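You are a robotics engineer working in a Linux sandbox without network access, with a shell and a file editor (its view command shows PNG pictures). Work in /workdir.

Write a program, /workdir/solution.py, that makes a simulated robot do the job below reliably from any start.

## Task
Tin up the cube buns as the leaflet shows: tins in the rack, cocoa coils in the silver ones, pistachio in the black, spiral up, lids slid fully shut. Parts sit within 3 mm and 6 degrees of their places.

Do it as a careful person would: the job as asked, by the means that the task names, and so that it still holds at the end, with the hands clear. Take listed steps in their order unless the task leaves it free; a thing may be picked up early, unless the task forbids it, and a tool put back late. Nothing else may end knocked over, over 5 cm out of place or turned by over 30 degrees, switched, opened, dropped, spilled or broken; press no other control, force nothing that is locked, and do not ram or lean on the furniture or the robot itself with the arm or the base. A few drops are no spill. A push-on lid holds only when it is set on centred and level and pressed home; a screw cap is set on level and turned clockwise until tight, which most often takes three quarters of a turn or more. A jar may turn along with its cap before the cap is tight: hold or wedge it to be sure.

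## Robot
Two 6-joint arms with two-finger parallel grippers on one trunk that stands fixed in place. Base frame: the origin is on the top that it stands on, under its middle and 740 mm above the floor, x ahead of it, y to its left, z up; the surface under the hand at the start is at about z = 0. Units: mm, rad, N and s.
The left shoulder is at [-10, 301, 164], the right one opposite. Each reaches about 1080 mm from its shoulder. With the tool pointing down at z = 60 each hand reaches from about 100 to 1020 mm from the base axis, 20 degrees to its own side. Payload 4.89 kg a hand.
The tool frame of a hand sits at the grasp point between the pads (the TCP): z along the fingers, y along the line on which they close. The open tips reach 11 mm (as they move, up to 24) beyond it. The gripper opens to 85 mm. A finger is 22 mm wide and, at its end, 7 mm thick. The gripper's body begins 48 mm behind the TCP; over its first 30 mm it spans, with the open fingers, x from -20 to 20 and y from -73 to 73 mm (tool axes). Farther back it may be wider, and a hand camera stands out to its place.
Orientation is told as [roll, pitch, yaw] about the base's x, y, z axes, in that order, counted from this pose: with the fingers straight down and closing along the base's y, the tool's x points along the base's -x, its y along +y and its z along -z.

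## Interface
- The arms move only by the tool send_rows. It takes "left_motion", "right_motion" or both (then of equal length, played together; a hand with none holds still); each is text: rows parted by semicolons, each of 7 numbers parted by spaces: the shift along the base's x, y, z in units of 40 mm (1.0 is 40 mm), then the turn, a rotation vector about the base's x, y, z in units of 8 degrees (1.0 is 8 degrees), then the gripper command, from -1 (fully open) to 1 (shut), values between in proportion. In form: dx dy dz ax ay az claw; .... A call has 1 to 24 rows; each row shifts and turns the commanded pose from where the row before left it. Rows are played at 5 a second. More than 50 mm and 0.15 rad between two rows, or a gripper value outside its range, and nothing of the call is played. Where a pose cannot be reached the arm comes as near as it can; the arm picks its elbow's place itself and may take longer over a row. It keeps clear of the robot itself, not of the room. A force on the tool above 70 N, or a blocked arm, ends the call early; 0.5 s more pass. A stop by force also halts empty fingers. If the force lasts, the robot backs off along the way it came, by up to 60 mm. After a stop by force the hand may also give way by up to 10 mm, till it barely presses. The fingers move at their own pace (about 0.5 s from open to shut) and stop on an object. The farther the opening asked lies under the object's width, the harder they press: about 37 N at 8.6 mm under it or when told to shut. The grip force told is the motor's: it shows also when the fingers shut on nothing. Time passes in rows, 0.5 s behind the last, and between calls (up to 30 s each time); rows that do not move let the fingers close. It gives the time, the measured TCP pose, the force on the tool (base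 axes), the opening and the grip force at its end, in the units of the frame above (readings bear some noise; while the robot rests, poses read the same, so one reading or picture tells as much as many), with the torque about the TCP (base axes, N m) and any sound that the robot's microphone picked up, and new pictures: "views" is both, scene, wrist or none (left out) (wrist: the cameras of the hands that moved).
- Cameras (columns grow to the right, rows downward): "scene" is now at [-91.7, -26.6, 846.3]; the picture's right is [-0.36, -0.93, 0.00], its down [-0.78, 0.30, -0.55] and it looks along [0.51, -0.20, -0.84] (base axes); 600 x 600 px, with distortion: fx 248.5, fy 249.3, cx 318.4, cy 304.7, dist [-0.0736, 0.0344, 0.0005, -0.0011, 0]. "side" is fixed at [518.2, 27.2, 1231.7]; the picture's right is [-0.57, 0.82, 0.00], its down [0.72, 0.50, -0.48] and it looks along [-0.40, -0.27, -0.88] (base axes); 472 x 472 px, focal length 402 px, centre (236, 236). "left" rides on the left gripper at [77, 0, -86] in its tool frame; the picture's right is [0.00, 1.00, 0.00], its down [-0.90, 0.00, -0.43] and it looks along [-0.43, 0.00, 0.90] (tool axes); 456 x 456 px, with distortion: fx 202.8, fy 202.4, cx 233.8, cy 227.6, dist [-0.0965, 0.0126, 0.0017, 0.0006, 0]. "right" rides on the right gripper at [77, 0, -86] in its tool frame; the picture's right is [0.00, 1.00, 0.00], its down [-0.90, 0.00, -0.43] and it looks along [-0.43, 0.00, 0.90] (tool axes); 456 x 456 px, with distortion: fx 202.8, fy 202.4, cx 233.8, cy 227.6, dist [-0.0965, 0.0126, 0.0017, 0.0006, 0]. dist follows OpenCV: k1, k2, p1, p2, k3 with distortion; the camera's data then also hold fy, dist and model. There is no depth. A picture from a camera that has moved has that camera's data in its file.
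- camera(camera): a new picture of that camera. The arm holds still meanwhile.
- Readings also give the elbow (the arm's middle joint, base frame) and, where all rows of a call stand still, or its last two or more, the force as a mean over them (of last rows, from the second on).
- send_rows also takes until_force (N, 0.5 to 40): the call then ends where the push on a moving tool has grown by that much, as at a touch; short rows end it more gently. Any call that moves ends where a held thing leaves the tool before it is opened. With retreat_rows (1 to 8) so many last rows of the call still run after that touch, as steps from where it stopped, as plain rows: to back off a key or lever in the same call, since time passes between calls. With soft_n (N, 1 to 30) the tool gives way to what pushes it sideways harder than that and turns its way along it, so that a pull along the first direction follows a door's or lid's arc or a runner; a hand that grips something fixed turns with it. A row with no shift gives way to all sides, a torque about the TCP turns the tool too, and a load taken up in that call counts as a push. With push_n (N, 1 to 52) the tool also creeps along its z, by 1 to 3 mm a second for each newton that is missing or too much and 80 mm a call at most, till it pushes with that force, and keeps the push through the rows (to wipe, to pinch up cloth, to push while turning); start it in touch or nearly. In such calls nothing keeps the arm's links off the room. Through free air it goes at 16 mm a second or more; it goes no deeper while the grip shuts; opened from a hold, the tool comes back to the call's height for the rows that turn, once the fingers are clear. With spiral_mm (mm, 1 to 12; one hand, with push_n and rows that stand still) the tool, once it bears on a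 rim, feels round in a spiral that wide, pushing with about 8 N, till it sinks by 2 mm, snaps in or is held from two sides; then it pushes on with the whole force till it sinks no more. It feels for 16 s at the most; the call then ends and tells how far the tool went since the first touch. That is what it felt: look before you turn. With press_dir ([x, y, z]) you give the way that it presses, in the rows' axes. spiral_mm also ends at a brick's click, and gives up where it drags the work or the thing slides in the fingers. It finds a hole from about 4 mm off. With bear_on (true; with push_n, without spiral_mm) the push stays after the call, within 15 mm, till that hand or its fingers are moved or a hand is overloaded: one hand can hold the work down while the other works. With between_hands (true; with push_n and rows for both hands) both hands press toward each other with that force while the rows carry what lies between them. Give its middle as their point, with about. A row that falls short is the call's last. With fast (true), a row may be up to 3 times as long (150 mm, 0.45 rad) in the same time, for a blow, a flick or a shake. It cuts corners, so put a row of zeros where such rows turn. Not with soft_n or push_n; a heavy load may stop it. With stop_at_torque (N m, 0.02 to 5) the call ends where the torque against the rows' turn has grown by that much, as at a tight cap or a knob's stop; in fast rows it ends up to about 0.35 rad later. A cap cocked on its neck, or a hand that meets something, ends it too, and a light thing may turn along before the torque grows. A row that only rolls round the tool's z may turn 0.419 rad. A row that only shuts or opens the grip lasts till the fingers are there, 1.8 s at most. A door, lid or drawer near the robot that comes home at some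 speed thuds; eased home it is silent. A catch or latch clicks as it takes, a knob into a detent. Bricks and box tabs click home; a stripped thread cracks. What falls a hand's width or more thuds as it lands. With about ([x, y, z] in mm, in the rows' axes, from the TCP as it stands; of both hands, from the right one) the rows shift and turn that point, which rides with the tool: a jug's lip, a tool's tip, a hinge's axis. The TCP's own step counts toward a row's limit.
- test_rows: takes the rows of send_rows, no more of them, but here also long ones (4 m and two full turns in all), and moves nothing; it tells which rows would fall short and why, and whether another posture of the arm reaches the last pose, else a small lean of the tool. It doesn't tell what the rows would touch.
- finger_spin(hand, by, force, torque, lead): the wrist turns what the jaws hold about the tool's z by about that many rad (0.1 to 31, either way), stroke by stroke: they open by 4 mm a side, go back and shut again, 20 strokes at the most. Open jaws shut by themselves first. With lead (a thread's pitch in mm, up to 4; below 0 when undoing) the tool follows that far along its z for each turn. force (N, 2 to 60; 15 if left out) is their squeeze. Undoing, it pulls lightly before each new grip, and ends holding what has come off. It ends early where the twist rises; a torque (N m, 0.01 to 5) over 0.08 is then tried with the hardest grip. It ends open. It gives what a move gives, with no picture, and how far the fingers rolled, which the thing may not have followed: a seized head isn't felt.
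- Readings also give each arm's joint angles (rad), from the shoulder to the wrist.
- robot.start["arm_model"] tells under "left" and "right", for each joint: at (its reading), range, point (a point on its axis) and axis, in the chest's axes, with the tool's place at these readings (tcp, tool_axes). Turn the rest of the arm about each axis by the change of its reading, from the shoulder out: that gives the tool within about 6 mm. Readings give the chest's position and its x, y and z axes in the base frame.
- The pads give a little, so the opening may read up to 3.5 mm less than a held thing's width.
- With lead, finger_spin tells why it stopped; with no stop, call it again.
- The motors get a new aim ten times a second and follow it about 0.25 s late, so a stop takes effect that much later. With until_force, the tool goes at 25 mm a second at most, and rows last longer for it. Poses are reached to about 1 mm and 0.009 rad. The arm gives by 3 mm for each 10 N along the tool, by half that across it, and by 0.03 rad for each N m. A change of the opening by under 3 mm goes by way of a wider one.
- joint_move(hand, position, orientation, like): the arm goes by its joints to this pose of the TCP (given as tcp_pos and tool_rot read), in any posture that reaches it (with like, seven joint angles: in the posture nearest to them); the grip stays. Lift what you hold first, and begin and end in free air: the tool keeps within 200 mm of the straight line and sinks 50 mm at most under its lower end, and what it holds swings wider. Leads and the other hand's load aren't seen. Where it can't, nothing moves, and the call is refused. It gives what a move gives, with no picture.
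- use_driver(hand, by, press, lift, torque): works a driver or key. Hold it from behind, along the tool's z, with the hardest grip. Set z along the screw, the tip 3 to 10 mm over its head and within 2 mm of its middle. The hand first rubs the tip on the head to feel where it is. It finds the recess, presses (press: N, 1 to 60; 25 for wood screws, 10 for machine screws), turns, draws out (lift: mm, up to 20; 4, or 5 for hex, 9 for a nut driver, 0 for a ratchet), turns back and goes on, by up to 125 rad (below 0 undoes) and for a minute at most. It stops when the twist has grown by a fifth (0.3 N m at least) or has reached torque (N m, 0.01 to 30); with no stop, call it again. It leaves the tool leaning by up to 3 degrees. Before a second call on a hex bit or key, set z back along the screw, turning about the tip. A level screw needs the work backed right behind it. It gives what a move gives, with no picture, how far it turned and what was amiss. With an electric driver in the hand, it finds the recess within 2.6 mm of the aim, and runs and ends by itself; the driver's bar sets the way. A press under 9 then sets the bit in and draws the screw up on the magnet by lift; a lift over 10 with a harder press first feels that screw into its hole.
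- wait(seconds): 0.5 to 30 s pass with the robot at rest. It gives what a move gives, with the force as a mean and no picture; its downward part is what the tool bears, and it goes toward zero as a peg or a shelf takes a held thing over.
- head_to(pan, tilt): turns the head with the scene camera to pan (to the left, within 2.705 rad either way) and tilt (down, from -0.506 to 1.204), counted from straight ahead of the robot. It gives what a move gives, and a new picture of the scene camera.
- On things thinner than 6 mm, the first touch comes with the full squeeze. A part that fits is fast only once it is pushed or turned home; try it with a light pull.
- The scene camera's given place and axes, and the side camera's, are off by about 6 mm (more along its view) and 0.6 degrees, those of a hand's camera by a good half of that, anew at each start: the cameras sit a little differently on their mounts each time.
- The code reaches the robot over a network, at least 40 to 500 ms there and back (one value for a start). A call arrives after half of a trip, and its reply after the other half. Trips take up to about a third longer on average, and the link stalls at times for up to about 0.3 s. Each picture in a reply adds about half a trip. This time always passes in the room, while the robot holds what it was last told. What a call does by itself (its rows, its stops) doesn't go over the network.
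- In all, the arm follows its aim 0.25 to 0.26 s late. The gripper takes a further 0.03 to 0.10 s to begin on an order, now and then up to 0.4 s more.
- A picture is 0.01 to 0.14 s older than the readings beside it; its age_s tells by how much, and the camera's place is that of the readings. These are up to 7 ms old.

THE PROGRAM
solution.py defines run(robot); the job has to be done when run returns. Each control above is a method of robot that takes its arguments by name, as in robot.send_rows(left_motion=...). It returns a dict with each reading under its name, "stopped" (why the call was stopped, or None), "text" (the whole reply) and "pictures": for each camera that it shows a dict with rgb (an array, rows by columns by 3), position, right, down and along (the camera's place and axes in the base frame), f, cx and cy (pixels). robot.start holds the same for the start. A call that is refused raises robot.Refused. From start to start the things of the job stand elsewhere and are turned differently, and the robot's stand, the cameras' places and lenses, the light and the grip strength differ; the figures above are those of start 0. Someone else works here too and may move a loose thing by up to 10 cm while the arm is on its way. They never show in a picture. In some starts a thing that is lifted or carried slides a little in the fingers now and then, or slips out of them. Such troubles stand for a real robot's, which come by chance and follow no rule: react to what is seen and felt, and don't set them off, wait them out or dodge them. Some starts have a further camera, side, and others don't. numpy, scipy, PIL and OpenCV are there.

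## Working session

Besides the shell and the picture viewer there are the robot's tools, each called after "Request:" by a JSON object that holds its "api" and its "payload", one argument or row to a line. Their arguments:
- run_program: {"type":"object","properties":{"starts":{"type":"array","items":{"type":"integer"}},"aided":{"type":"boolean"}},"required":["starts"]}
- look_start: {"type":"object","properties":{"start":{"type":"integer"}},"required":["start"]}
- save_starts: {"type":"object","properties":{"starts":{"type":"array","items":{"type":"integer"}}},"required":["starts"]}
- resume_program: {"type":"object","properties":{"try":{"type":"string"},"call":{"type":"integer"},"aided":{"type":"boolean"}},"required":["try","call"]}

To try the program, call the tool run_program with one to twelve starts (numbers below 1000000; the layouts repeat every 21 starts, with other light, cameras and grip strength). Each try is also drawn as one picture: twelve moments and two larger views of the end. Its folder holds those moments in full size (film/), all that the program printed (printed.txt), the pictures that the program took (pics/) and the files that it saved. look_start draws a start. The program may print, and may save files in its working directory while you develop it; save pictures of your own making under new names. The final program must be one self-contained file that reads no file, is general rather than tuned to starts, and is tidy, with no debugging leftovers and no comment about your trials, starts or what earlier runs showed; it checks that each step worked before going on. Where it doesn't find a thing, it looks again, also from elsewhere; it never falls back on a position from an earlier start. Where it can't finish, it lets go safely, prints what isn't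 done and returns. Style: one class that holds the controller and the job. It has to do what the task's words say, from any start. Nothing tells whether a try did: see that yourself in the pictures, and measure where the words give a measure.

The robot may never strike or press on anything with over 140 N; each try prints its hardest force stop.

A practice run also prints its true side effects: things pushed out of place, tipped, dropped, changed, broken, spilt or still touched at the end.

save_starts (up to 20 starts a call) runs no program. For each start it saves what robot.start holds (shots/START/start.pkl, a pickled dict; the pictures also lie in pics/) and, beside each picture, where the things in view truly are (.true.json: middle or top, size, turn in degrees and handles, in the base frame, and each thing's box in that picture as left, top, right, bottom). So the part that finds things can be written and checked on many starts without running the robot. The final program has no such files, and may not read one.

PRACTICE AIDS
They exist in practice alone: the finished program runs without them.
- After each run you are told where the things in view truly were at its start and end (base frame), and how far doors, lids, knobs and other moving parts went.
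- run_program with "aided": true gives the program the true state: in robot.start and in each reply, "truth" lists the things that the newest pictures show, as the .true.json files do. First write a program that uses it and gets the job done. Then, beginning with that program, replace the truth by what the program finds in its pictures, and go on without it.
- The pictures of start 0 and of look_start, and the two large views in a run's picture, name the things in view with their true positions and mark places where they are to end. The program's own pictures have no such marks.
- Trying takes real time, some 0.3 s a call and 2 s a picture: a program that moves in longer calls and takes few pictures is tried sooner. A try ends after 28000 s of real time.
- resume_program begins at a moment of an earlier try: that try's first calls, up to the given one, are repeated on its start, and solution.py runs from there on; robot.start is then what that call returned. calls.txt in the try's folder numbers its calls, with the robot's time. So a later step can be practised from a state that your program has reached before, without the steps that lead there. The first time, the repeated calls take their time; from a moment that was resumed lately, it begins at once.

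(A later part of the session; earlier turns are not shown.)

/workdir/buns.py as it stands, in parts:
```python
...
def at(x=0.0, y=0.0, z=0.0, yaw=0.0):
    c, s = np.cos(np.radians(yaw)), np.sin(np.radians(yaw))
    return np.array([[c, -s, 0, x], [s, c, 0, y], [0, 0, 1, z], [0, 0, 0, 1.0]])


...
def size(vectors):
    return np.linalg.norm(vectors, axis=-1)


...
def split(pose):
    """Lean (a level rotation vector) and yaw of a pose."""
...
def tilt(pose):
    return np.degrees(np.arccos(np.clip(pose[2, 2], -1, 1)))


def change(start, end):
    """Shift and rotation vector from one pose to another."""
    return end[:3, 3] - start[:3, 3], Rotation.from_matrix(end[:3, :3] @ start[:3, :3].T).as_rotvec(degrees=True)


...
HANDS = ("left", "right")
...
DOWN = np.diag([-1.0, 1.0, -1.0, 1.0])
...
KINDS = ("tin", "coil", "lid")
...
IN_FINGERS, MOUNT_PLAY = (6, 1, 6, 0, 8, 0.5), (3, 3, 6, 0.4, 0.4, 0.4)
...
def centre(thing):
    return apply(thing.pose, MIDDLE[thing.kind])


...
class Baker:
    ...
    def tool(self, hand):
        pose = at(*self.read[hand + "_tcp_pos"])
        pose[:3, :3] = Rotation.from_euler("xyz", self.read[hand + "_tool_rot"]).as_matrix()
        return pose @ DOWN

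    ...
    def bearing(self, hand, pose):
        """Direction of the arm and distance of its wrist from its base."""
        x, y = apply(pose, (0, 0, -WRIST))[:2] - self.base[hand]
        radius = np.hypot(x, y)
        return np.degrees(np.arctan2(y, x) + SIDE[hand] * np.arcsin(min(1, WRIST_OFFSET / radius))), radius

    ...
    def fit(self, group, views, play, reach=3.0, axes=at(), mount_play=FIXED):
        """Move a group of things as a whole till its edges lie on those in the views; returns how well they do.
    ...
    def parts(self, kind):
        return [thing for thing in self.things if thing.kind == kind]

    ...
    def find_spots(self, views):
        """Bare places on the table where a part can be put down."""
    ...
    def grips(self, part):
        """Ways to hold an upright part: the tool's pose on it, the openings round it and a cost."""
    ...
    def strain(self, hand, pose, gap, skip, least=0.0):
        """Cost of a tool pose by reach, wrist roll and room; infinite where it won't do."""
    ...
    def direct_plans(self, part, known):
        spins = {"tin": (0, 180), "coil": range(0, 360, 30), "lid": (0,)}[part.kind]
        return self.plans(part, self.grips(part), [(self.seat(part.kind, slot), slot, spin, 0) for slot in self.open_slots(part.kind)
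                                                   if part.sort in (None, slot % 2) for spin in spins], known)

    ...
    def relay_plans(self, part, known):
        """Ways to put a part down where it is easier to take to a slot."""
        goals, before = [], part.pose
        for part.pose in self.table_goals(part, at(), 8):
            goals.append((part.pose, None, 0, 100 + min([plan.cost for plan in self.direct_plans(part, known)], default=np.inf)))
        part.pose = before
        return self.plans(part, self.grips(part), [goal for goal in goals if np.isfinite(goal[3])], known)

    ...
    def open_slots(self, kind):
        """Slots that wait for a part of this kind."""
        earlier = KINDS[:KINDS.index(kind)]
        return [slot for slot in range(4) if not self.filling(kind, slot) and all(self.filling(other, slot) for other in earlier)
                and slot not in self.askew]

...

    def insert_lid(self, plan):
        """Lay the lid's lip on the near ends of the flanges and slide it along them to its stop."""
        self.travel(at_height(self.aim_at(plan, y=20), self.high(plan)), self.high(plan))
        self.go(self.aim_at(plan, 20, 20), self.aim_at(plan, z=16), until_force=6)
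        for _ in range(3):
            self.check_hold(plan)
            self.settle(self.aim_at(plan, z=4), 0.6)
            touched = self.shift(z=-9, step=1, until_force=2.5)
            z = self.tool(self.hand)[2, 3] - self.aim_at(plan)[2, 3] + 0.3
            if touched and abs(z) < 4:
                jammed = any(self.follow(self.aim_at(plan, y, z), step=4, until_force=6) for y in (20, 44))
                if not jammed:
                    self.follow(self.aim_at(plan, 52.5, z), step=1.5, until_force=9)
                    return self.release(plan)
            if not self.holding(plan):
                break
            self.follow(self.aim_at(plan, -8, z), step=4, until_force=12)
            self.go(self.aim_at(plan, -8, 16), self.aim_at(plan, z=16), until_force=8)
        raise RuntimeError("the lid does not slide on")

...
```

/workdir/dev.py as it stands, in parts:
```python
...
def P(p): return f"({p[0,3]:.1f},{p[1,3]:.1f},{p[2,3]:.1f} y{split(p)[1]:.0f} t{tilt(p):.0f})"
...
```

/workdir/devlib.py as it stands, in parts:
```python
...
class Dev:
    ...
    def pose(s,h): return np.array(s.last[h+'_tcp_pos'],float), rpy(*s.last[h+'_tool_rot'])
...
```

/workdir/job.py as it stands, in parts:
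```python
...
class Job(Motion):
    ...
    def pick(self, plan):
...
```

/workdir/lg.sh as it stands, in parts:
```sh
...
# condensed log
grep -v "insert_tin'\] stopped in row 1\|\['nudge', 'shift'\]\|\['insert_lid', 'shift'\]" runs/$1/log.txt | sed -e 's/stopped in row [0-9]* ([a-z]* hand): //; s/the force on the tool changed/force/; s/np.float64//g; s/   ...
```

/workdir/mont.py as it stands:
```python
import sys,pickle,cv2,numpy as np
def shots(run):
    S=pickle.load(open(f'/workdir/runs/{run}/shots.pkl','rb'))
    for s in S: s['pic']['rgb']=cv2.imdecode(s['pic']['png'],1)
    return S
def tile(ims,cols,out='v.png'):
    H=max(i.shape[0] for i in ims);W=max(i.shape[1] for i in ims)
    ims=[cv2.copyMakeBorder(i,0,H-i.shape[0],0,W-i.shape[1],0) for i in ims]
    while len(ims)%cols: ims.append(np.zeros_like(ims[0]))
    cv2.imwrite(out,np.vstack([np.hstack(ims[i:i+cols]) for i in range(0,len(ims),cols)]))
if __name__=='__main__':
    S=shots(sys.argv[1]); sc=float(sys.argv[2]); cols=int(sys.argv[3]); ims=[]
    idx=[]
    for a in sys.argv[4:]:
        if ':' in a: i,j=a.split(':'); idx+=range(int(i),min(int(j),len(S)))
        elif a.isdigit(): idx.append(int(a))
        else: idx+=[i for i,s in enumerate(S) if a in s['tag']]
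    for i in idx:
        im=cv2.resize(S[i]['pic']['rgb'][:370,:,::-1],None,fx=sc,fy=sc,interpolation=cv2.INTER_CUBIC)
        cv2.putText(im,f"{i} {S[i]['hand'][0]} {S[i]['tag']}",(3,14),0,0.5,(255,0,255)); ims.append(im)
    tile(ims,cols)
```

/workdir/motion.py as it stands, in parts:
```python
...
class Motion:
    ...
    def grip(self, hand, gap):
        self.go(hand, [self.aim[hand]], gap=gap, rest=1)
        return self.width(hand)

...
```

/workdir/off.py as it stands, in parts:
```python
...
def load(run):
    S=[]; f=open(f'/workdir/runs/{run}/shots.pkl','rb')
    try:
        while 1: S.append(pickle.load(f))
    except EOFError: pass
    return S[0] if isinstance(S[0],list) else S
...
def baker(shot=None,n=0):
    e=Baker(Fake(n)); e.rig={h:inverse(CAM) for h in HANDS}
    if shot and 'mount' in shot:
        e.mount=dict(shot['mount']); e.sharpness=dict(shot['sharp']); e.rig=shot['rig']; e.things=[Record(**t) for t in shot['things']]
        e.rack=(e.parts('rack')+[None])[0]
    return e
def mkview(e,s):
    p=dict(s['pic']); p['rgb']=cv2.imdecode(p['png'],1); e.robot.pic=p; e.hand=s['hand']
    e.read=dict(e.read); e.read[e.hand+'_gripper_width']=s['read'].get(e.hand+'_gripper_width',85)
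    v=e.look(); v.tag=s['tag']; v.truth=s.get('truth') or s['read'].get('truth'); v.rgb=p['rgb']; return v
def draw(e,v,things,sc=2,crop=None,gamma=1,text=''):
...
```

```bash
cd /workdir && for r in 31 35 36 38; do echo == $r; cat runs/018_start$r/log.txt | sed -e 's/stopped in row [0-9]* ([a-z]* hand): //; s/the force on the tool changed/force/; s/np.float64//g; s/  */ /g; s/cpu [0-9.]*//; s/tilt/t/g; s/insert_lid//' | awk '/PLAN lid/{p=1} p' | grep -v "inspect\|discover\|SEEK" | cut -c1-170; done; grep -c test_rows runs/018_start23/calls.txt
```

```text
== 31
374 #72 PLAN lid (316.6,-220.3,0.0 y165 t0) -> 3 right lean 0/0 w 3 cost 2 
394 #75 hold q0.80 [ 0.6 0.3 -1.3] [-0.1 0.1 0.2] w 2.8 rack q0.75 [-0.6 0.3] ERR[-0.8 -0.2 1.6] t0 tin ERR[ 0.8 -0.3 0. ] t0
401 #75 stop ['', 'shift'] force [ 66. -124.8 87.1] F [-0.7 0.9 1.1] w 2.8 []
412 #77 verify lid True q0.90 [-0.2 0.3 51. ] [0. 0. 0.3] rack q0.74 [1.2 1. ] ERR[-1.3 -0.1 -0.3] t0
412 #77 PLAN lid (262.4,-107.0,0.0 y113 t0) -> 0 right lean 15/15 w 3 cost 20 
437 #80 hold q0.83 [-0.5 0.3 -2. ] [-0.1 -1.6 0.2] w 3.0 rack q0.74 [-0. 0.] ERR[-0.7 0.2 0.4] t0 tin ERR[-1.1 0.6 0. ] t0
441 #80 stop ['', 'shift'] force [ 53.9 143.5 88.5] F [-0.7 0.4 0.1] w 3.0 []
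442 #80 stop ['', '<genexpr>'] force [ 67.1 142.5 89.1] F [ 0.2 -0.5 0.2] w 3.0 []
446 #81 hold q0.88 [-0.5 0.1 -2.9] [-0. -1.9 0.2] w 3.0 rack q0.72 [ 1.5 -0.7] ERR[-0.5 0.4 1.5] t2 tin ERR[ 0.7 -0.2 0. ] t0
453 #81 stop ['', 'shift'] force [ 56.5 144.1 88.7] F [-0.4 0.5 0.4] w 3.0 []
455 #81 stop ['', '<genexpr>'] force [ 69. 143.7 89.7] F [0.2 0. 0.3] w 3.0 []
458 #82 hold q0.86 [-0.8 0.3 -2.3] [-0. -2.2 0.2] w 3.0 rack q0.78 [0.9 0.4] ERR[0.4 0.1 0.9] t2 tin ERR[0.4 0.3 0. ] t0
461 #82 stop ['', 'shift'] force [ 58.5 144. 88.2] F [-0.8 0. 1.6] w 3.0 []
463 #82 stop ['', '<genexpr>'] force [ 70.9 144.7 89. ] F [ 0. -0.5 0.4] w 3.0 []
466 #82 BACK OUT holding True the lid does not slide on
477 #82 stop ['back_out', 'put_down'] force [291.5 -98.3 34.5] F [-0.3 0. 0.8] w 3.0 []
489 #86 PLAN lid (262.1,-107.1,0.0 y113 t0) -> 0 right lean 30/30 w 3 cost 32 
514 #89 hold q0.91 [-0.1 0.8 -0. ] [-0.1 -1.3 -0. ] w 2.8 rack q0.77 [0. 0.] ERR[-0.3 0.2 1.3] t1 tin ERR[-1.6 0.3 0. ] t0
521 #89 stop ['', 'shift'] force [ 58.5 147.7 90.3] F [-0.6 0. 0.7] w 3.4 []
523 #89 stop ['', '<genexpr>'] force [ 71.7 149. 90.6] F [ 0.2 -0.1 0.9] w 3.4 []
526 #90 hold q0.90 [ 0.1 0.6 -0.9] [-0.1 -1.9 -0. ] w 3.0 rack q0.72 [1.2 0.6] ERR[-0.4 0. 1.2] t2 tin ERR[0.3 0.8 0. ] t0
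533 #90 stop ['', 'shift'] force [ 60.3 149.2 90.4] F [-0.3 -0.2 0.5] w 3.0 []
535 #90 stop ['', '<genexpr>'] force [ 72.4 149.4 91.2] F [-0.3 0. -1. ] w 3.0 []
538 #91 hold q0.91 [ 0.3 0.6 -0.7] [ 0.1 -1.8 -0.1] w 3.0 rack q0.71 [0. 0.] ERR[-0.2 -0.1 1. ] t3 tin ERR[-1.7 0.8 0. ] t0
544 #91 stop ['', 'shift'] force [ 60.2 149.9 90.6] F [ 1.1 -1.1 0.7] w 3.0 []
546 #91 stop ['', '<genexpr>'] force [ 74.4 149.9 90.7] F [-0.1 -0.2 -0.4] w 3.0 []
550 #91 BACK OUT holding True the lid does not slide on
560 #91 stop ['back_out', 'put_down'] force [ 295.9 -100.8 36.3] F [ 0.3 -0.1 1.1] w 3.0 []
572 #95 PLAN lid (263.1,-106.4,0.0 y113 t0) -> 0 right lean 15/15 w 3 cost 36 
601 #98 hold q0.88 [ 0.5 0.4 -2.6] [-0. -0.2 0.1] w 2.8 rack q0.74 [ 1.8 -0.5] ERR[-0.1 1.3 1.8] t0 tin ERR[1.1 0.2 0. ] t0
607 #98 stop ['', 'shift'] force [ 65.2 145.7 88.3] F [0.2 0. 1. ] w 2.8 []
618 #100 verify lid True q0.92 [-0.3 0.2 51. ] [0. 0. 0.1] rack q0.71 [-0.6 -0.4] ERR[-0.6 1. -0.3] t0
618 #100 PLAN lid (260.0,52.7,0.0 y37 t0) -> 1 right lean 30/30 w 3 cost 57 
647 #103 hold q0.82 [-0.8 -0. -1.4] [-0. 0.6 0.2] w 2.6 rack q0.68 [-0. 0.] ERR[-0.2 0.2 0.3] t2 tin ERR[ 0.6 -0.4 0. ] t0
652 #103 stop ['', 'shift'] force [65.8 59.8 89.5] F [-0.1 0.3 0.7] w 2.6 []
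653 #103 stop ['', '<genexpr>'] force [79.7 60.5 90.3] F [ 0.2 -0.5 0.2] w 2.6 []
657 #104 hold q0.80 [-0.6 0.4 -1.5] [0.1 2. 0.3] w 2.6 rack q0.64 [2.4 0.8] ERR[0.1 0.4 0.7] t2 tin ERR[0.1 0.3 0. ] t0
662 #104 stop ['', 'shift'] force [68.6 60.7 89. ] F [-0.6 -0.1 -0.5] w 2.6 []
674 #106 verify lid True q0.92 [-0.6 1.2 51. ] [0. 0. 0.2] rack q0.65 [-1. -0.5] ERR[-0.4 0.4 -0.3] t0
711 #106 PLAN lid (174.0,-332.2,1.7 y110 t4) -> (315.6,-219.9,0.0 y150 t0) right lean 44/45 w 3 cost 212 
734 #108 stop ['carry_out', 'put_down'] force [ 322. -188.9 34.1] F [ 0.8 -0.4 0.8] w 3.1 []
747 #112 PLAN lid (316.4,-220.6,0.0 y150 t0) -> 2 right lean 0/0 w 70 cost 69 
771 #115 hold q0.84 [-2. 0. -0.9] [-0. -1.2 -0. ] w 69.6 rack q0.63 [ 0. -0.] ERR[-0.3 -0.3 1.7] t0 tin ERR[0.2 0.5 0. ] t0
778 #115 stop ['', 'shift'] force [ 99.3 -32.5 71.6] F [0.1 0.1 0.9] w 69.6 []
789 #117 verify lid True q0.91 [-1.1 0.6 51. ] [0. 0. 0.1] rack q0.68 [ 0.5 -0.3] ERR[ 0.4 0.4 -0.3] t0
791 #117 END 
== 35
375 #76 PLAN lid (333.9,-329.4,0.0 y112 t0) -> 1 right lean 0/0 w 3 cost 2 
397 #79 hold q0.82 [-0.9 -0.1 -0.4] [ 0.1 -0.7 0.2] w 2.7 rack q0.82 [-0. -0.] ERR[-0.2 -0.2 0.8] t0 tin ERR[0.8 0.6 0. ] t0
404 #79 stop ['', 'shift'] force [142.3 -47.4 87.3] F [-0.7 0.1 1. ] w 2.7 []
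414 #81 verify lid True q0.94 [-0.8 1.9 51. ] [ 0. 0. -0.3] rack q0.74 [-0.2 -0.5] ERR[-0.5 -0.2 -0.3] t0
414 #81 PLAN lid (97.3,-189.0,0.0 y154 t0) -> 0 right lean 15/15 w 3 cost 19 
436 #84 hold q0.75 [-0.5 -0.1 -0.3] [ 0.1 -0.5 0.1] w 2.6 rack q0.64 [ 0. -0.] ERR[0.6 0.1 1.2] t0 tin ERR[0.2 0.2 0. ] t0
441 #84 stop ['', 'shift'] force [142.9 39.3 89.1] F [-0.5 0.2 1.2] w 2.6 []
451 #86 verify lid True q0.87 [ 0.1 0.2 51. ] [0. 0. 0.7] rack q0.69 [-0.7 -0.3] ERR[-0. -0.3 -0.3] t0
451 #86 PLAN lid (324.6,-510.0,0.0 y-98 t0) -> 2 right lean 15/15 w 3 cost 55 
474 #89 hold q0.89 [-0.1 -0. -0.5] [ 0. -1.6 0.2] w 2.6 rack q0.68 [1.8 0.4] ERR[ 0.1 -1.1 0.1] t0 tin ERR[ 0.3 -0.1 0. ] t0
480 #89 stop ['', 'shift'] force [ 143.1 -138.6 89.3] F [0.2 0.3 0.7] w 2.6 []
482 #89 stop ['', '<genexpr>'] force [ 154.4 -137.9 89.6] F [-0.7 -0.6 0.8] w 2.6 []
485 #90 hold q0.88 [-0.3 -0.2 -1.1] [ 0.1 -2.4 0.4] w 2.6 rack q0.61 [-0. 0.] ERR[-0.3 -0.8 1.1] t2 tin ERR[-0.7 -0.1 0. ] t0
489 #90 stop ['', 'shift'] force [ 142.5 -137.6 89.8] F [-0.2 0.4 0.1] w 2.6 []
491 #90 stop ['', '<genexpr>'] force [ 156.7 -138.8 91.3] F [ 0. -0.3 -0.4] w 2.6 []
494 #91 hold q0.88 [-0.5 -0. -1. ] [-0. -2.6 0.5] w 2.6 rack q0.58 [ 2.2 -0.3] ERR[ 0.4 -0.3 0. ] t2 tin ERR[0.8 0.8 0. ] t0
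500 #91 stop ['', 'shift'] force [ 144.9 -138.2 89.8] F [-0.1 0.1 0.6] w 2.6 []
502 #91 stop ['', '<genexpr>'] force [ 158. -139.3 90.1] F [ 0.3 -0.1 0.3] w 2.6 []
505 #91 BACK OUT holding True the lid does not slide on
512 #91 stop ['back_out', 'put_down'] force [ 294.8 -510.1 35.3] F [-0.5 -0.2 1. ] w 2.6 []
523 #95 REGAIN RACK
554 #106 rack (215.4,-89.9,0.0 y-90 t0) 0.4 ERR[0.4 1.1 0. ] t0
554 #106 PLAN lid (325.0,-509.5,0.0 y-98 t0) -> 2 right lean 15/15 w 3 cost 59 
578 #109 hold q0.78 [-1.2 -0. -0.9] [0.1 0.2 0.2] w 2.8 rack q0.76 [0. 0.] ERR[0.3 0.1 1.3] t0 tin ERR[-0.5 0.1 0. ] t0
585 #109 stop ['', 'shift'] force [ 145.4 -137.9 88.2] F [-0.2 -0.2 1.4] w 2.8 []
590 #109 stop ['carry_out', ''] force [ 195.9 -138. 89.2] F [-0.4 -0.7 -0.5] w 2.8 []
595 #111 verify lid True q0.85 [-0. 0.2 51. ] [0. 0. 0.1] rack q0.67 [0.5 0. ] ERR[-1. -0.9 -0.3] t0
621 #111 PLAN lid (215.3,-390.5,0.0 y-91 t0) -> 3 right lean 30/30 w 70 cost 95 
637 #114 hold q0.95 [-1.2 0.3 -0. ] [ 0.2 -0.6 0.1] w 69.7 rack q0.65 [-0. -0.] ERR[-0.1 0.4 0.5] t0 tin ERR[ 0.5 -0.3 0. ] t0
643 #114 stop ['', 'shift'] force [ 181.3 -222. 75.3] F [-0.8 -0.3 -0.1] w 69.7 []
644 #114 stop ['', '<genexpr>'] force [ 197.2 -222.9 75.4] F [ 0.3 0.2 -0.7] w 69.7 []
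648 #115 hold q0.95 [-1.2 0.3 -0.2] [ 0. -1.9 0.3] w 69.7 rack q0.66 [0. 0.] ERR[0.7 0.4 0.4] t1 tin ERR[1.5 0.7 0. ] t0
652 #115 stop ['', 'shift'] force [ 181.8 -221.9 75.4] F [ 0.4 -0.1 0.4] w 69.7 []
664 #117 verify lid True q0.80 [ 0.6 0.3 51. ] [ 0. 0. -0.2] rack q0.63 [-0.2 0.8] ERR[-0.5 -0. -0.3] t0
666 #117 END 
== 36
375 #76 PLAN lid (368.4,-293.1,0.0 y116 t0) -> 0 right lean 0/0 w 3 cost 2 
396 #79 hold q0.75 [-0.4 0.3 6.1] [-0. -0.2 0.1] w 2.7 rack q0.86 [-0. -0.] ERR[-0.8 0.6 0.4] t0 tin ERR[-0.1 0.9 0. ] t0
402 #79 stop ['', 'shift'] force [182.9 184.4 93.3] F [0.1 0.3 0.1] w 3.2 []
406 #79 stop ['', '<genexpr>'] force [225.2 183.9 94.1] F [-0.4 -0.1 1.7] w 3.1 []
410 #80 hold q0.71 [-0. 0.5 5. ] [-0. 0. 0.1] w 3.1 rack q0.83 [ 0.6 -1. ] ERR[-0. 0.2 1.3] t1 tin ERR[ 0.7 -0.1 0. ] t0
417 #80 stop ['', 'shift'] force [183.6 182.1 93.1] F [-0.3 -0.6 0.3] w 3.1 []
427 #82 verify lid True q0.89 [-0.9 0.2 51. ] [0. 0. 0.3] rack q0.73 [-0.6 0.6] ERR[-1. 0.3 -0.3] t0
427 #82 PLAN lid (420.4,-169.4,0.0 y-24 t0) -> 3 right lean 0/0 w 3 cost 12 
447 #85 hold q0.76 [-0.5 0.4 -1.2] [ 0.1 -0.5 -0.2] w 2.6 rack q0.88 [0.9 0.7] ERR[0.2 0.5 0.9] t0 tin ERR[1.1 0.9 0. ] t0
454 #85 stop ['', 'shift'] force [183.4 -82.5 86.4] F [-0.5 -0.4 0.1] w 2.6 []
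465 #87 verify lid True q0.94 [ 0.2 0.1 51. ] [ 0. 0. -0.5] rack q0.79 [-0.7 -0. ] ERR[-0.2 0.7 -0.3] t0
465 #87 PLAN lid (225.0,-194.7,0.0 y-12 t0) -> 2 right lean 15/15 w 3 cost 27 
484 #90 hold q0.82 [ 0.1 0.5 -0.3] [ 0.2 -1.2 -0.1] w 3.0 rack q0.79 [ 0.8 -0.2] ERR[ 1. -0. 0.1] t0 tin ERR[0. 0.7 0. ] t0
491 #90 stop ['', 'shift'] force [182. 5.3 89.1] F [-0.1 -1.3 0.9] w 3.0 []
492 #90 stop ['', '<genexpr>'] force [195.9 2.7 90. ] F [-0.1 0.4 0.4] w 3.0 []
496 #91 hold q0.84 [-0.3 0.5 -0.8] [ 0.2 -2.4 -0.3] w 3.0 rack q0.67 [ 1. -0.4] ERR[0.7 0.1 0.4] t1 tin ERR[-0.8 1.3 0. ] t0
500 #91 stop ['', 'shift'] force [183.2 3.1 89.7] F [-0.4 -0.1 0.1] w 3.0 []
502 #91 stop ['', '<genexpr>'] force [196.8 2.1 90.1] F [-0.4 -0.7 0.1] w 3.0 []
506 #92 hold q0.83 [-0.6 0.6 -0.9] [ 0.1 -2.7 -0.3] w 3.0 rack q0.71 [ 1.7 -0.3] ERR[ 0.7 -0.8 0.1] t3 tin ERR[-0.9 0. 0. ] t0
512 #92 stop ['', 'shift'] force [184.2 1.7 90. ] F [-0.9 0.1 0.4] w 3.0 []
513 #92 stop ['', '<genexpr>'] force [197.5 1.7 92.3] F [ 0.6 -0.2 -0.2] w 3.0 []
517 #92 BACK OUT holding True the lid does not slide on
523 #92 stop ['back_out', 'put_down'] force [ 222.8 -225.3 35.4] F [ 0.9 0.6 -0.3] w 3.0 []
534 #96 PLAN lid (224.7,-194.9,0.0 y-12 t0) -> 1 right lean 15/15 w 3 cost 32 
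560 #99 hold q0.77 [ 0.8 0.5 -1.7] [-0. 0.3 0. ] w 2.9 rack q0.64 [ 0.4 -1.3] ERR[-0.3 -0.5 1.5] t0 tin ERR[ 1.3 -0. 0. ] t0
563 #99 stop ['', 'shift'] force [188. 92.2 89.4] F [ 0.2 -0.2 0. ] w 2.9 []
569 #99 stop ['carry_out', ''] force [237.7 91.9 90.6] F [-0.2 0.3 0.1] w 2.9 []
574 #101 verify lid True q0.90 [-0. -0.1 51. ] [ 0. 0. -0.1] rack q0.76 [ 0.3 -0. ] ERR[-0.6 -0. -0.3] t0
574 #101 PLAN lid (223.5,-311.7,0.0 y6 t0) -> 2 right lean 30/30 w 3 cost 39 
594 #104 hold q0.90 [ 0.3 0.6 -0.1] [ 0.2 -0.7 -0.1] w 2.8 rack q0.69 [1.2 0.6] ERR[ 0.9 0.3 -1.3] t1 tin ERR[ 0.1 -0.2 0. ] t0
599 #104 stop ['', 'shift'] force [187.4 0.8 87.9] F [ 0.2 -0.1 0.5] w 2.8 []
601 #104 stop ['', '<genexpr>'] force [208.4 -0.9 88.1] F [-1.1 -0.1 1.9] w 2.8 []
605 #105 hold q0.98 [ 0.1 0.8 -0.2] [ 0.1 -0.6 -0.1] w 2.8 rack q0.69 [-0. 0.] ERR[ 0.9 0.1 -1.2] t0 tin ERR[ 0.1 -0.2 0. ] t0
610 #105 stop ['', 'shift'] force [186.8 -0.4 88.3] F [ 0.4 -0.2 0.1] w 2.8 []
621 #107 verify lid True q0.88 [-0.1 1.1 51. ] [0. 0. 0.4] rack q0.64 [-0.6 0.5] ERR[-0.5 0.3 -0.3] t0
623 #107 END 
== 38
494 #76 PLAN lid (388.4,-340.0,0.0 y-66 t0) -> 0 right lean 0/0 w 3 cost 8 
520 #79 hold q0.74 [ 0.2 -0.1 -1.7] [ 0. -0.1 0. ] w 3.0 rack q0.86 [0. 0.] ERR[0.4 0.4 0.8] t0 tin ERR[0. 0.1 0. ] t0
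526 #79 stop ['', 'shift'] force [197.6 154.3 87. ] F [ 0.2 -0.7 0.4] w 3.0 []
541 #81 verify lid True q0.97 [ 0.2 0.3 51. ] [0. 0. 0.8] rack q0.70 [-0.1 -0.1] ERR[-0.9 -0.2 -0.3] t0
541 #81 PLAN lid (498.2,-366.9,0.0 y-107 t0) -> 1 right lean 0/0 w 3 cost 3 
568 #84 hold q0.84 [ 1. -0.1 -1.4] [-0.1 0.1 0. ] w 2.7 rack q0.80 [ 0. -0.] ERR[-0.7 -0.3 1.4] t0 tin ERR[-0. -0.4 0. ] t0
578 #84 stop ['', 'shift'] force [197.9 68.9 86.8] F [-1.2 -0.6 0. ] w 2.7 []
592 #86 verify lid True q0.95 [ 0.3 0.4 51. ] [ 0. 0. -0.2] rack q0.75 [0.6 0.2] ERR[-0.2 -0.5 -0.3] t0
592 #86 PLAN lid (239.0,-237.6,0.0 y-19 t0) -> 3 right lean 15/15 w 3 cost 33 
618 #89 hold q0.89 [-0.8 0.1 -0. ] [ 0. -1.9 0.1] w 2.8 rack q0.83 [0. 0.] ERR[-0.1 -0.1 0.6] t0 tin ERR[-0.7 -0.4 0. ] t0
627 #89 stop ['', 'shift'] force [ 196.4 -113.8 90.7] F [-0.1 0.1 0.9] w 2.8 []
629 #89 stop ['', '<genexpr>'] force [ 210.7 -113.3 91.2] F [-0.5 -0.3 0.2] w 2.8 []
634 #90 hold q0.86 [-0.7 0. -0.5] [ 0. -2.4 0.1] w 2.8 rack q0.69 [2.1 0.6] ERR[-0. -0.7 1.2] t2 tin ERR[-0.8 0.3 0. ] t0
639 #90 stop ['', 'shift'] force [ 200.2 -114.2 90.7] F [-0.6 -0.2 0.4] w 2.8 []
641 #90 stop ['', '<genexpr>'] force [ 213.6 -114.4 92.1] F [ 0.3 0. -0.3] w 2.8 []
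645 #91 hold q0.84 [-1.1 0.4 -0.3] [ 0. -2.5 0.2] w 2.8 rack q0.75 [ 1. -0.2] ERR[ 0.5 -0.1 0.7] t2 tin ERR[-0.2 0.1 0. ] t0
651 #91 stop ['', 'shift'] force [ 202.4 -115.6 90.4] F [-0.9 0.2 1.1] w 2.8 []
653 #91 stop ['', '<genexpr>'] force [ 215.2 -114.4 91.5] F [0.6 0.8 1. ] w 2.8 []
657 #91 BACK OUT holding True the lid does not slide on
664 #91 stop ['back_out', 'put_down'] force [ 233. -266.2 36.6] F [ 0. -0.6 1.2] w 2.8 []
683 #95 PLAN lid (239.5,-236.6,0.0 y-19 t0) -> 2 right lean 30/30 w 3 cost 37 
708 #98 hold q0.92 [-0.5 0.3 -0.5] [-0.1 -0.3 0.1] w 2.7 rack q0.69 [ 0.2 -1.1] ERR[-0.2 -0.2 0.4] t0 tin ERR[ 0.9 -0.1 0. ] t0
714 #98 stop ['', 'shift'] force [200.9 -28.9 90. ] F [ 0.4 -1. 0.2] w 2.7 []
721 #98 stop ['carry_out', ''] force [252.6 -29.5 90.5] F [-2.1 0.7 1.4] w 2.7 []
729 #100 verify lid True q0.88 [ 0.2 0.9 51. ] [0. 0. 0.1] rack q0.67 [0. 0.6] ERR[ 0.1 0.3 -0.3] t0
761 #100 PLAN lid (81.8,-281.5,0.0 y170 t0) -> 3 right lean 45/45 w 70 cost 109 
788 #103 hold q1.02 [ 0.6 0.2 -1. ] [-0.1 0.6 0.3] w 69.6 rack q0.75 [0. 0.] ERR[-1.1 -0.5 0. ] t0 tin ERR[0.9 0.2 0. ] t0
798 #103 stop ['', 'shift'] force [ 227. -109.7 73.9] F [-0.9 -0.5 0.3] w 69.6 []
814 #105 verify lid True q1.01 [-0. 0.5 51. ] [ 0. 0. -0.1] rack q0.70 [0.1 0.4] ERR[ 0.1 -0.4 -0.3] t0
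816 #105 END 
153
```

```bash
cd /workdir && cat > t17.py <<'E'
import glob,re,sys
for run in sorted(sum([glob.glob(f'runs/{a}_*') for a in sys.argv[1:]],[])):
    L=open(run+'/log.txt').read().split('PLAN ')
    for b in L:
        if not b.startswith('lid') or ' hold' not in b: continue
        lean=re.search(r'lean (\d+)/(\d+) w (\d+)',b).groups(); ins=re.search(r'inspect .*? t(\d+)\)',b).group(1)
        h=re.findall(r'#(\d+) +hold q(\S+) \[(.*?)\] \[(.*?)\].*?ERR\[.*?\] tilt(\d+)',b)
        if not h: continue
        print(run[5:],'#'+h[0][0],'lean',lean[1],'w',lean[2],'insp t',ins,'dz',h[0][2].split()[2],'roll',[x[3].split()[1] for x in h],'true',[x[4] for x in h],'jams',b.count('genexpr'))
E
python t17.py 017 018 | sort -k4,4n -k6,6n
```

```text
017_start0 #109 lean 0 w 3 insp t 0 dz 5. roll ['0.7', '0.7'] true ['1', '1'] jams 1
017_start0 #115 lean 0 w 3 insp t 0 dz -0.8 roll ['0.5'] true ['0'] jams 0
017_start0 #99 lean 0 w 3 insp t 3 dz 1.7 roll ['-1.7'] true ['1'] jams 0
017_start12 #77 lean 0 w 3 insp t 0 dz -1.5 roll ['-0.2', '-0.4', '-0.3'] true ['0', '1', '1'] jams 2
018_start22 #75 lean 0 w 3 insp t 0 dz -1.3 roll ['-0.2'] true ['0'] jams 0
018_start22 #80 lean 0 w 3 insp t 0 dz -1.3 roll ['-0.1'] true ['0'] jams 0
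018_start22 #90 lean 0 w 3 insp t 0 dz -1.4 roll ['-0.7'] true ['0'] jams 0
018_start23 #86 lean 0 w 3 insp t 0 dz -1. roll ['-1.6', '-1.1'] true ['0', '1'] jams 1
018_start25 #79 lean 0 w 3 insp t 0 dz -0.9 roll ['-0.5'] true ['0'] jams 0
018_start25 #84 lean 0 w 3 insp t 0 dz -0.6 roll ['0.'] true ['0'] jams 0
018_start25 #89 lean 0 w 3 insp t 0 dz -2.2 roll ['0.1'] true ['0'] jams 0
018_start26 #102 lean 0 w 3 insp t 0 dz -0.5 roll ['1.2'] true ['0'] jams 0
018_start26 #81 lean 0 w 3 insp t 0 dz -1. roll ['-0.6'] true ['0'] jams 0
018_start26 #86 lean 0 w 3 insp t 0 dz -1.5 roll ['-0.4'] true ['0'] jams 0
018_start27 #83 lean 0 w 3 insp t 0 dz 1.1 roll ['-0.3'] true ['0'] jams 0
018_start27 #93 lean 0 w 3 insp t 0 dz -0.1 roll ['-0.1'] true ['0'] jams 0
018_start27 #98 lean 0 w 3 insp t 0 dz -0.4 roll ['0.7'] true ['0'] jams 0
018_start28 #85 lean 0 w 3 insp t 5 dz -0.8 roll ['-2.2'] true ['2'] jams 0
018_start28 #90 lean 0 w 3 insp t 0 dz 0.6 roll ['-0.8'] true ['1'] jams 0
018_start30 #73 lean 0 w 3 insp t 0 dz -1.9 roll ['0.1', '0.2'] true ['0', '0'] jams 1
018_start30 #79 lean 0 w 3 insp t 0 dz -1.8 roll ['-0.5'] true ['0'] jams 0
018_start30 #84 lean 0 w 3 insp t 0 dz -1.7 roll ['-0.2'] true ['0'] jams 0
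018_start30 #89 lean 0 w 3 insp t 0 dz -0.9 roll ['0.5'] true ['0'] jams 0
018_start31 #75 lean 0 w 3 insp t 0 dz -1.3 roll ['0.1'] true ['0'] jams 0
018_start35 #79 lean 0 w 3 insp t 0 dz -0.4 roll ['-0.7'] true ['0'] jams 0
018_start36 #79 lean 0 w 3 insp t 0 dz 6.1 roll ['-0.2', '0.'] true ['0', '1'] jams 1
018_start36 #85 lean 0 w 3 insp t 0 dz -1.2 roll ['-0.5'] true ['0'] jams 0
018_start38 #79 lean 0 w 3 insp t 0 dz -1.7 roll ['-0.1'] true ['0'] jams 0
018_start38 #84 lean 0 w 3 insp t 0 dz -1.4 roll ['0.1'] true ['0'] jams 0
018_start39 #71 lean 0 w 3 insp t 0 dz -0.4 roll ['0.3'] true ['0'] jams 0
018_start39 #76 lean 0 w 3 insp t 5 dz -3.6 roll ['-1.5'] true ['1'] jams 0
017_start12 #94 lean 0 w 70 insp t 0 dz -0.6 roll ['-0.1'] true ['0'] jams 0
018_start31 #115 lean 0 w 70 insp t 0 dz -0.9 roll ['-1.2'] true ['0'] jams 0
017_start12 #84 lean 15 w 3 insp t 0 dz -2.7 roll ['-0.'] true ['0'] jams 0
017_start12 #89 lean 15 w 3 insp t 5 dz -1.7 roll ['-1.7'] true ['1'] jams 0
018_start23 #81 lean 15 w 3 insp t 0 dz 1.7 roll ['-1.7'] true ['1'] jams 0
018_start27 #88 lean 15 w 3 insp t 0 dz -1.2 roll ['-0.'] true ['0'] jams 0
018_start28 #95 lean 15 w 3 insp t 5 dz -4. roll ['-1.3'] true ['1'] jams 0
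018_start31 #80 lean 15 w 3 insp t 0 dz -2. roll ['-1.6', '-1.9', '-2.2'] true ['0', '2', '2'] jams 3
018_start31 #98 lean 15 w 3 insp t 0 dz -2.6 roll ['-0.2'] true ['0'] jams 0
018_start35 #109 lean 15 w 3 insp t 0 dz -0.9 roll ['0.2'] true ['0'] jams 0
018_start35 #84 lean 15 w 3 insp t 0 dz -0.3 roll ['-0.5'] true ['0'] jams 0
018_start35 #89 lean 15 w 3 insp t 0 dz -0.5 roll ['-1.6', '-2.4', '-2.6'] true ['0', '2', '2'] jams 3
018_start36 #90 lean 15 w 3 insp t 0 dz -0.3 roll ['-1.2', '-2.4', '-2.7'] true ['0', '1', '3'] jams 3
018_start36 #99 lean 15 w 3 insp t 0 dz -1.7 roll ['0.3'] true ['0'] jams 0
018_start38 #89 lean 15 w 3 insp t 0 dz -0. roll ['-1.9', '-2.4', '-2.5'] true ['0', '2', '2'] jams 3
018_start39 #81 lean 15 w 3 insp t 6 dz -4.2 roll ['-0.1'] true ['0'] jams 0
018_start23 #92 lean 15 w 70 insp t 0 dz -0.9 roll ['-0.6'] true ['0'] jams 0
017_start0 #104 lean 30 w 3 insp t 5 dz -2. roll ['-4.2'] true ['4'] jams 0
018_start22 #85 lean 30 w 3 insp t 0 dz -0.8 roll ['-0.7'] true ['1'] jams 0
018_start26 #91 lean 30 w 3 insp t 0 dz -0.2 roll ['-0.2'] true ['0'] jams 0
018_start28 #106 lean 30 w 3 insp t 5 dz -0.4 roll ['0.4', '0.7'] true ['1', '1'] jams 1
018_start31 #103 lean 30 w 3 insp t 6 dz -1.4 roll ['0.6', '2.'] true ['2', '2'] jams 1
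018_start31 #89 lean 30 w 3 insp t 4 dz -0. roll ['-1.3', '-1.9', '-1.8'] true ['1', '2', '3'] jams 3
018_start36 #104 lean 30 w 3 insp t 4 dz -0.1 roll ['-0.7', '-0.6'] true ['1', '0'] jams 1
018_start38 #98 lean 30 w 3 insp t 0 dz -0.5 roll ['-0.3'] true ['0'] jams 0
018_start39 #86 lean 30 w 3 insp t 5 dz -1.7 roll ['2.7'] true ['1'] jams 0
018_start25 #94 lean 30 w 70 insp t 0 dz 0.5 roll ['-0.3'] true ['0'] jams 0
018_start35 #114 lean 30 w 70 insp t 0 dz -0. roll ['-0.6', '-1.9'] true ['0', '1'] jams 1
018_start38 #103 lean 45 w 70 insp t 0 dz -1. roll ['0.6'] true ['0'] jams 0
```

```bash
cd /workdir && cat > t18.py <<'E'
from off import *
ims=[]
for run,i in [('018_start31',79),('018_start35',88),('018_start36',90),('018_start38',88),('018_start36',98),('018_start23',85)]:
    S=load(run); s=S[i]; e=baker(s); v=mkview(e,s)
    t=min([t for t in s['truth'] if 'lid' in t['name']],key=lambda t:size(t['centre']-v.tool[:3,3]))
    p=min([q for q in e.parts('lid') if q.slot is None],key=lambda q:0 if 1 else 0)
    p=Record(kind='lid',pose=at(*t['centre'],t['yaw'])@at(z=-12.7),slot=None); e.things.append(p)
    q0=e.fit([p],[v],(6,1,6,0,0,0.5),3,axes=v.tool); a=draw(e,v,[p],3.2,85,1,f'{run} {q0:.2f}'); b=p.pose
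    q1=e.fit([p],[v],IN_FINGERS,3,axes=v.tool); print(run,q0,q1,change(b,p.pose))
    ims+=[a]
tile(ims,3)
E
python t18.py
```

```text
018_start31 0.7690551641711868 0.7804011830834526 (array([-0.1 ,  0.11,  0.17]), array([1.26, 0.06, 0.01]))
018_start35 0.819375268656381 0.8526250485844252 (array([ 0.01, -0.3 ,  0.22]), array([-2.32,  0.08, -0.05]))
018_start36 0.8618445331544384 0.8401105102443658 (array([ 0.07,  0.03, -0.27]), array([ 0.43, -0.02,  0.03]))
018_start38 0.8180735653768741 0.8609030175391714 (array([-0.04, -0.18,  0.62]), array([-2.21, -0.  ,  0.09]))
018_start36 0.7336498413061382 0.744544417950356 (array([-0.04, -0.36,  0.2 ]), array([-0.59, -0.01, -0.01]))
018_start23 0.7345113684146333 0.7119001222959973 (array([-0.01,  0.2 ,  0.02]), array([ 0.71, -0.02, -0.04]))
```

View /workdir/v.png

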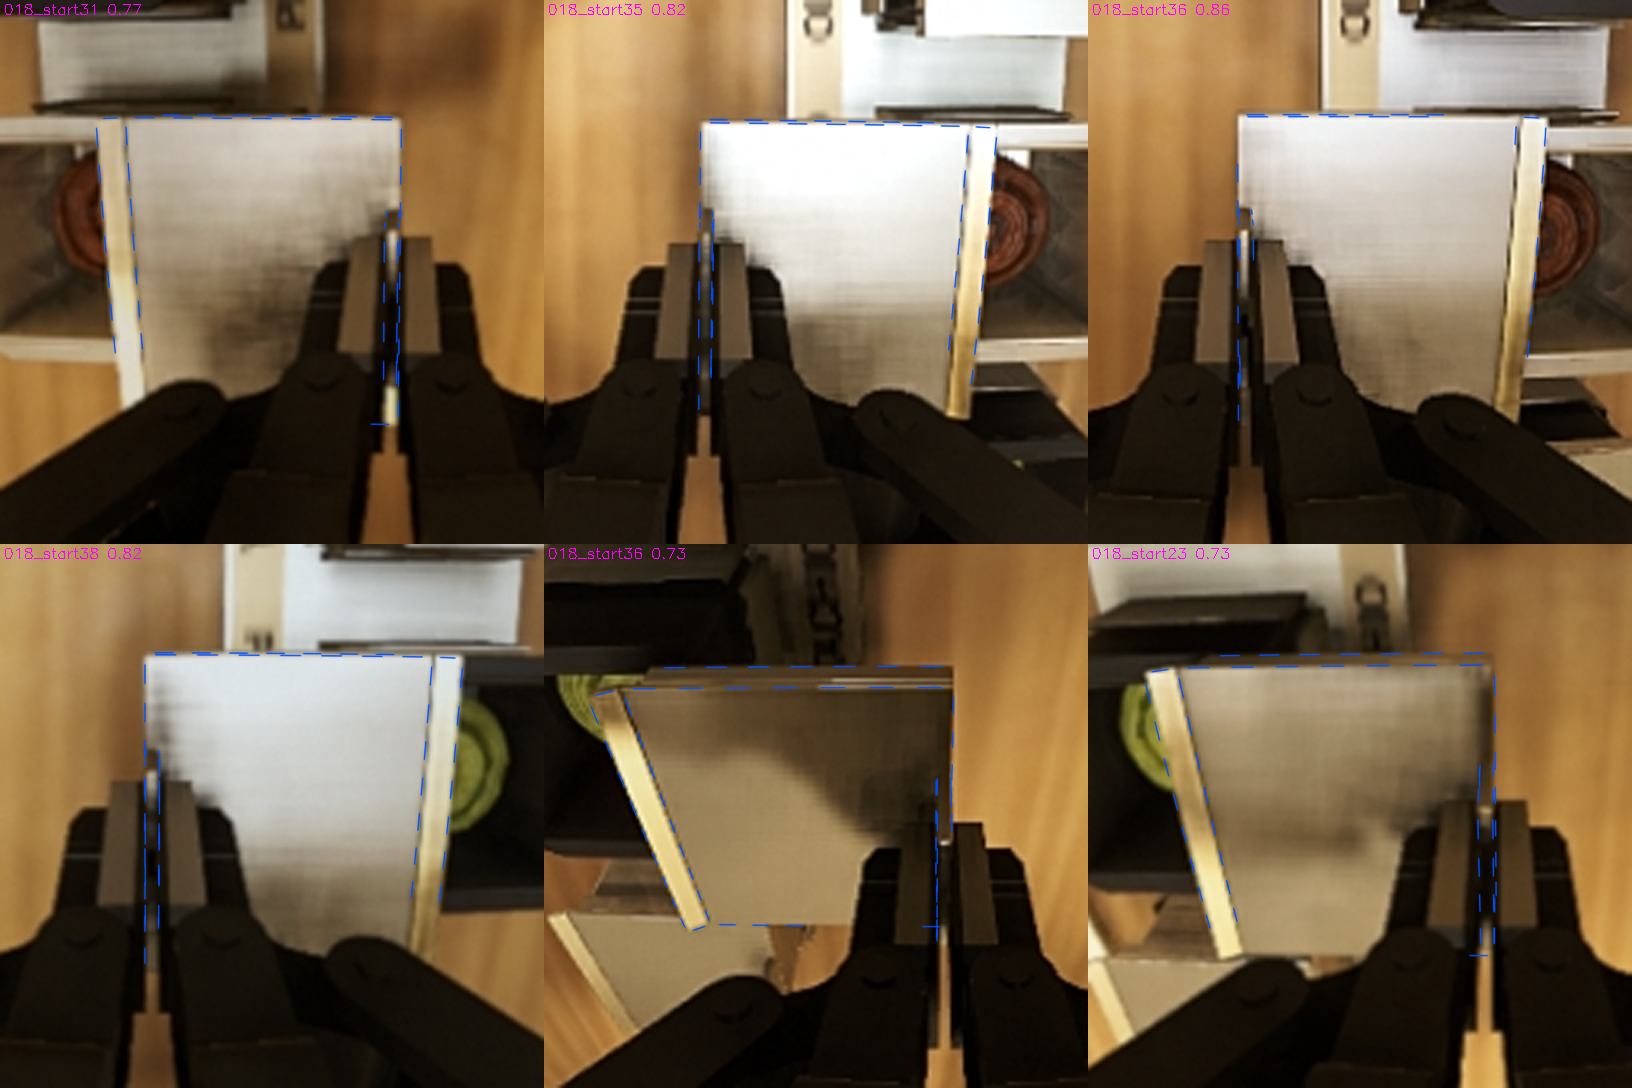

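```bash
cd /workdir && cat > t19.py <<'E'
from off import *
S=load('018_start23'); e=baker(S[105],23); e.hand='right'
far=[mkview(e,s) for s in S[:28] if s['tag']=='survey']; e.find_spots(far); print(len(e.spots),np.round(e.spots))
e0=baker(S[28],23); e.spots+=[centre(p)[:2] for k in KINDS for p in e0.parts(k) if abs(p.pose[2,3])<1]
lid=[p for p in e.parts('lid') if p.slot is None][0]; print(P(lid.pose),e.open_slots('lid'),e.base)
for h in HANDS:
    print(h,'pick',[(g.width,round(tilt(g.pose@DOWN)),round(e.strain(h,lid.pose@g.pose,g.wide,[lid]),0)) for g in e.grips(lid) if np.isfinite(e.strain(h,lid.pose@g.pose,g.wide,[lid]))])
    seat=e.seat('lid',3); sk=[lid]+[t for t in e.things if t.slot==3]
    print(h,'place',[(g.width,round(tilt(g.pose@DOWN)),round(e.strain(h,seat@g.pose,g.width+8,sk),0)) for g in e.grips(lid) if np.isfinite(e.strain(h,seat@g.pose,g.width+8,sk))])
k={}; d=e.direct_plans(lid,k); r=e.relay_plans(lid,k); print(len(d),len(r))
for p in sorted(d,key=lambda p:p.cost)[:5]+sorted(r,key=lambda p:p.cost)[:8]: print(p.hand,round(p.cost),p.grip.width,P(p.goal),'lean',round(tilt(p.pick@DOWN)),'r',np.round(e.bearing(p.hand,p.pick)[1]),np.round(e.bearing(p.hand,p.place)[1]))
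E
python t19.py; grep -n "test_rows" runs/018_start23/calls.txt | sed -n '75,100p' | cut -c1-200
```

```text
8 [[ 390.  215.]
 [ 405. -385.]
 [ 315.  245.]
 [ 300. -430.]
 [ 150.   50.]
 [ 120. -175.]
 [ 135.  125.]
 [ 240.  230.]]
321:321 361.0 s test_rows
322:322 361.1 s test_rows
323:323 361.1 s test_rows
341:341 383.5 s test_rows
344:344 384.9 s test_rows
347:347 386.5 s test_rows
354:354 396.3 s test_rows
357:357 397.8 s test_rows
360:360 400.6 s test_rows
361:361 400.7 s test_rows
362:362 400.8 s test_rows
363:363 400.9 s test_rows
364:364 400.9 s test_rows
383:383 429.4 s test_rows
386:386 430.9 s test_rows
389:389 432.8 s test_rows
394:394 448.7 s test_rows
395:395 448.7 s test_rows
396:396 448.8 s test_rows
425:425 486.9 s test_rows
428:428 488.6 s test_rows
431:431 490.8 s test_rows
432:432 490.9 s test_rows
433:433 490.9 s test_rows
434:434 491.0 s test_rows
435:435 491.1 s test_rowsTraceback (most recent call last):
  File "/workdir/t19.py", line 5, in <module>
    lid=[p for p in e.parts('lid') if p.slot is None][0]; print(P(lid.pose),e.open_slots('lid'),e.base)
        ~~~~~~~~~~~~~~~~~~~~~~~~~~~~~~~~~~~~~~~~~~~~~^^^
IndexError: list index out of range
```

```bash
cd /workdir && sed -i "s/^lid=\[p for.*\]\[0\];/lid=Record(kind='lid',pose=at(184.7,-434.7,0,-112),slot=None,sort=None); e.things.append(lid);/" t19.py && python t19.py | tail -n +9; sed -n '455,500p' runs/018_start23/calls.txt | awk '{printf "%s %s; ", $2,$4}'
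```

```text
(184.7,-434.7,0.0 y-112 t0) [3] {'left': array([ 60. , 419.9]), 'right': array([  60. , -420.1])}
left pick [(70, 15, np.float64(31.0))]
left place [(3, 0, np.float64(1.0)), (3, 0, np.float64(16.0)), (3, 15, np.float64(1.0)), (3, 15, np.float64(16.0)), (3, 15, np.float64(1.0)), (3, 15, np.float64(15.0)), (3, 30, np.float64(1.0)), (3, 30, np.float64(24.0)), (3, 30, np.float64(7.0)), (3, 30, np.float64(15.0)), (3, 45, np.float64(4.0)), (3, 45, np.float64(58.0)), (3, 45, np.float64(41.0)), (3, 45, np.float64(14.0)), (70, 0, np.float64(14.0)), (70, 0, np.float64(17.0)), (70, 15, np.float64(15.0)), (70, 15, np.float64(17.0)), (70, 15, np.float64(14.0)), (70, 15, np.float64(16.0)), (70, 30, np.float64(14.0)), (70, 30, np.float64(18.0)), (70, 30, np.float64(13.0)), (70, 30, np.float64(14.0)), (70, 45, np.float64(12.0)), (70, 45, np.float64(20.0)), (70, 45, np.float64(14.0)), (70, 45, np.float64(12.0))]
right pick [(70, 30, np.float64(71.0)), (70, 30, np.float64(57.0)), (70, 45, np.float64(2.0))]
right place [(3, 0, np.float64(39.0)), (3, 0, np.float64(39.0)), (3, 15, np.float64(23.0)), (3, 15, np.float64(21.0)), (3, 30, np.float64(9.0)), (3, 30, np.float64(2.0)), (3, 45, np.float64(13.0)), (3, 45, np.float64(1.0)), (70, 0, np.float64(43.0)), (70, 15, np.float64(25.0)), (70, 30, np.float64(11.0)), (70, 45, np.float64(13.0))]
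3 212
right 110 70 (213.4,-292.0,54.0 y-92 t0) lean 45 r 301.0 353.0
left 138 70 (213.4,-292.0,54.0 y-92 t0) lean 15 r 898.0 747.0
right 148 70 (213.4,-292.0,54.0 y-92 t0) lean 30 r 249.0 306.0
right 223 70 (384.9,74.0,0.0 y-30 t0) lean 45 r 301.0 769.0
right 224 70 (382.9,74.5,0.0 y0 t0) lean 45 r 301.0 746.0
right 226 70 (380.9,74.0,0.0 y30 t0) lean 45 r 301.0 688.0
right 228 70 (379.4,72.5,0.0 y60 t0) lean 45 r 301.0 605.0
right 229 70 (122.0,-171.5,0.0 y-30 t0) lean 45 r 301.0 430.0
right 230 70 (384.9,67.1,0.0 y-150 t0) lean 45 r 301.0 531.0
right 230 70 (300.0,-434.0,0.0 y180 t0) lean 45 r 301.0 307.0
right 230 70 (263.8,-560.1,0.0 y150 t0) lean 45 r 301.0 316.0
515.4 send_rows; 517.4 send_rows; 519.2 send_rows; 520.9 send_rows; 521.8 send_rows; 521.9 test_rows; 522.9 send_rows; 522.9 camera; 523.0 test_rows; 524.0 send_rows; 524.1 camera; 525.0 test_rows; 532.2 test_rows; 534.0 send_rows; 539.5 send_rows; 540.5 send_rows; 546.0 send_rows; 546.1 test_rows; 546.8 send_rows; 551.6 send_rows; 556.4 send_rows; 556.4 test_rows; 556.5 test_rows; 558.1 wait; 558.1 test_rows; 560.5 send_rows; 560.5 camera; 560.7 test_rows; 562.6 send_rows; 562.7 camera; 562.8 test_rows; 564.7 send_rows; 564.8 camera; 564.9 test_rows; 566.5 send_rows; 566.5 camera; 581.1 test_rows; 584.7 send_rows; 584.8 camera; 585.0 test_rows; 587.4 send_rows; 587.4 camera; 587.5 test_rows; 590.1 send_rows; 590.1 camera; 590.3 test_rows; 
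```

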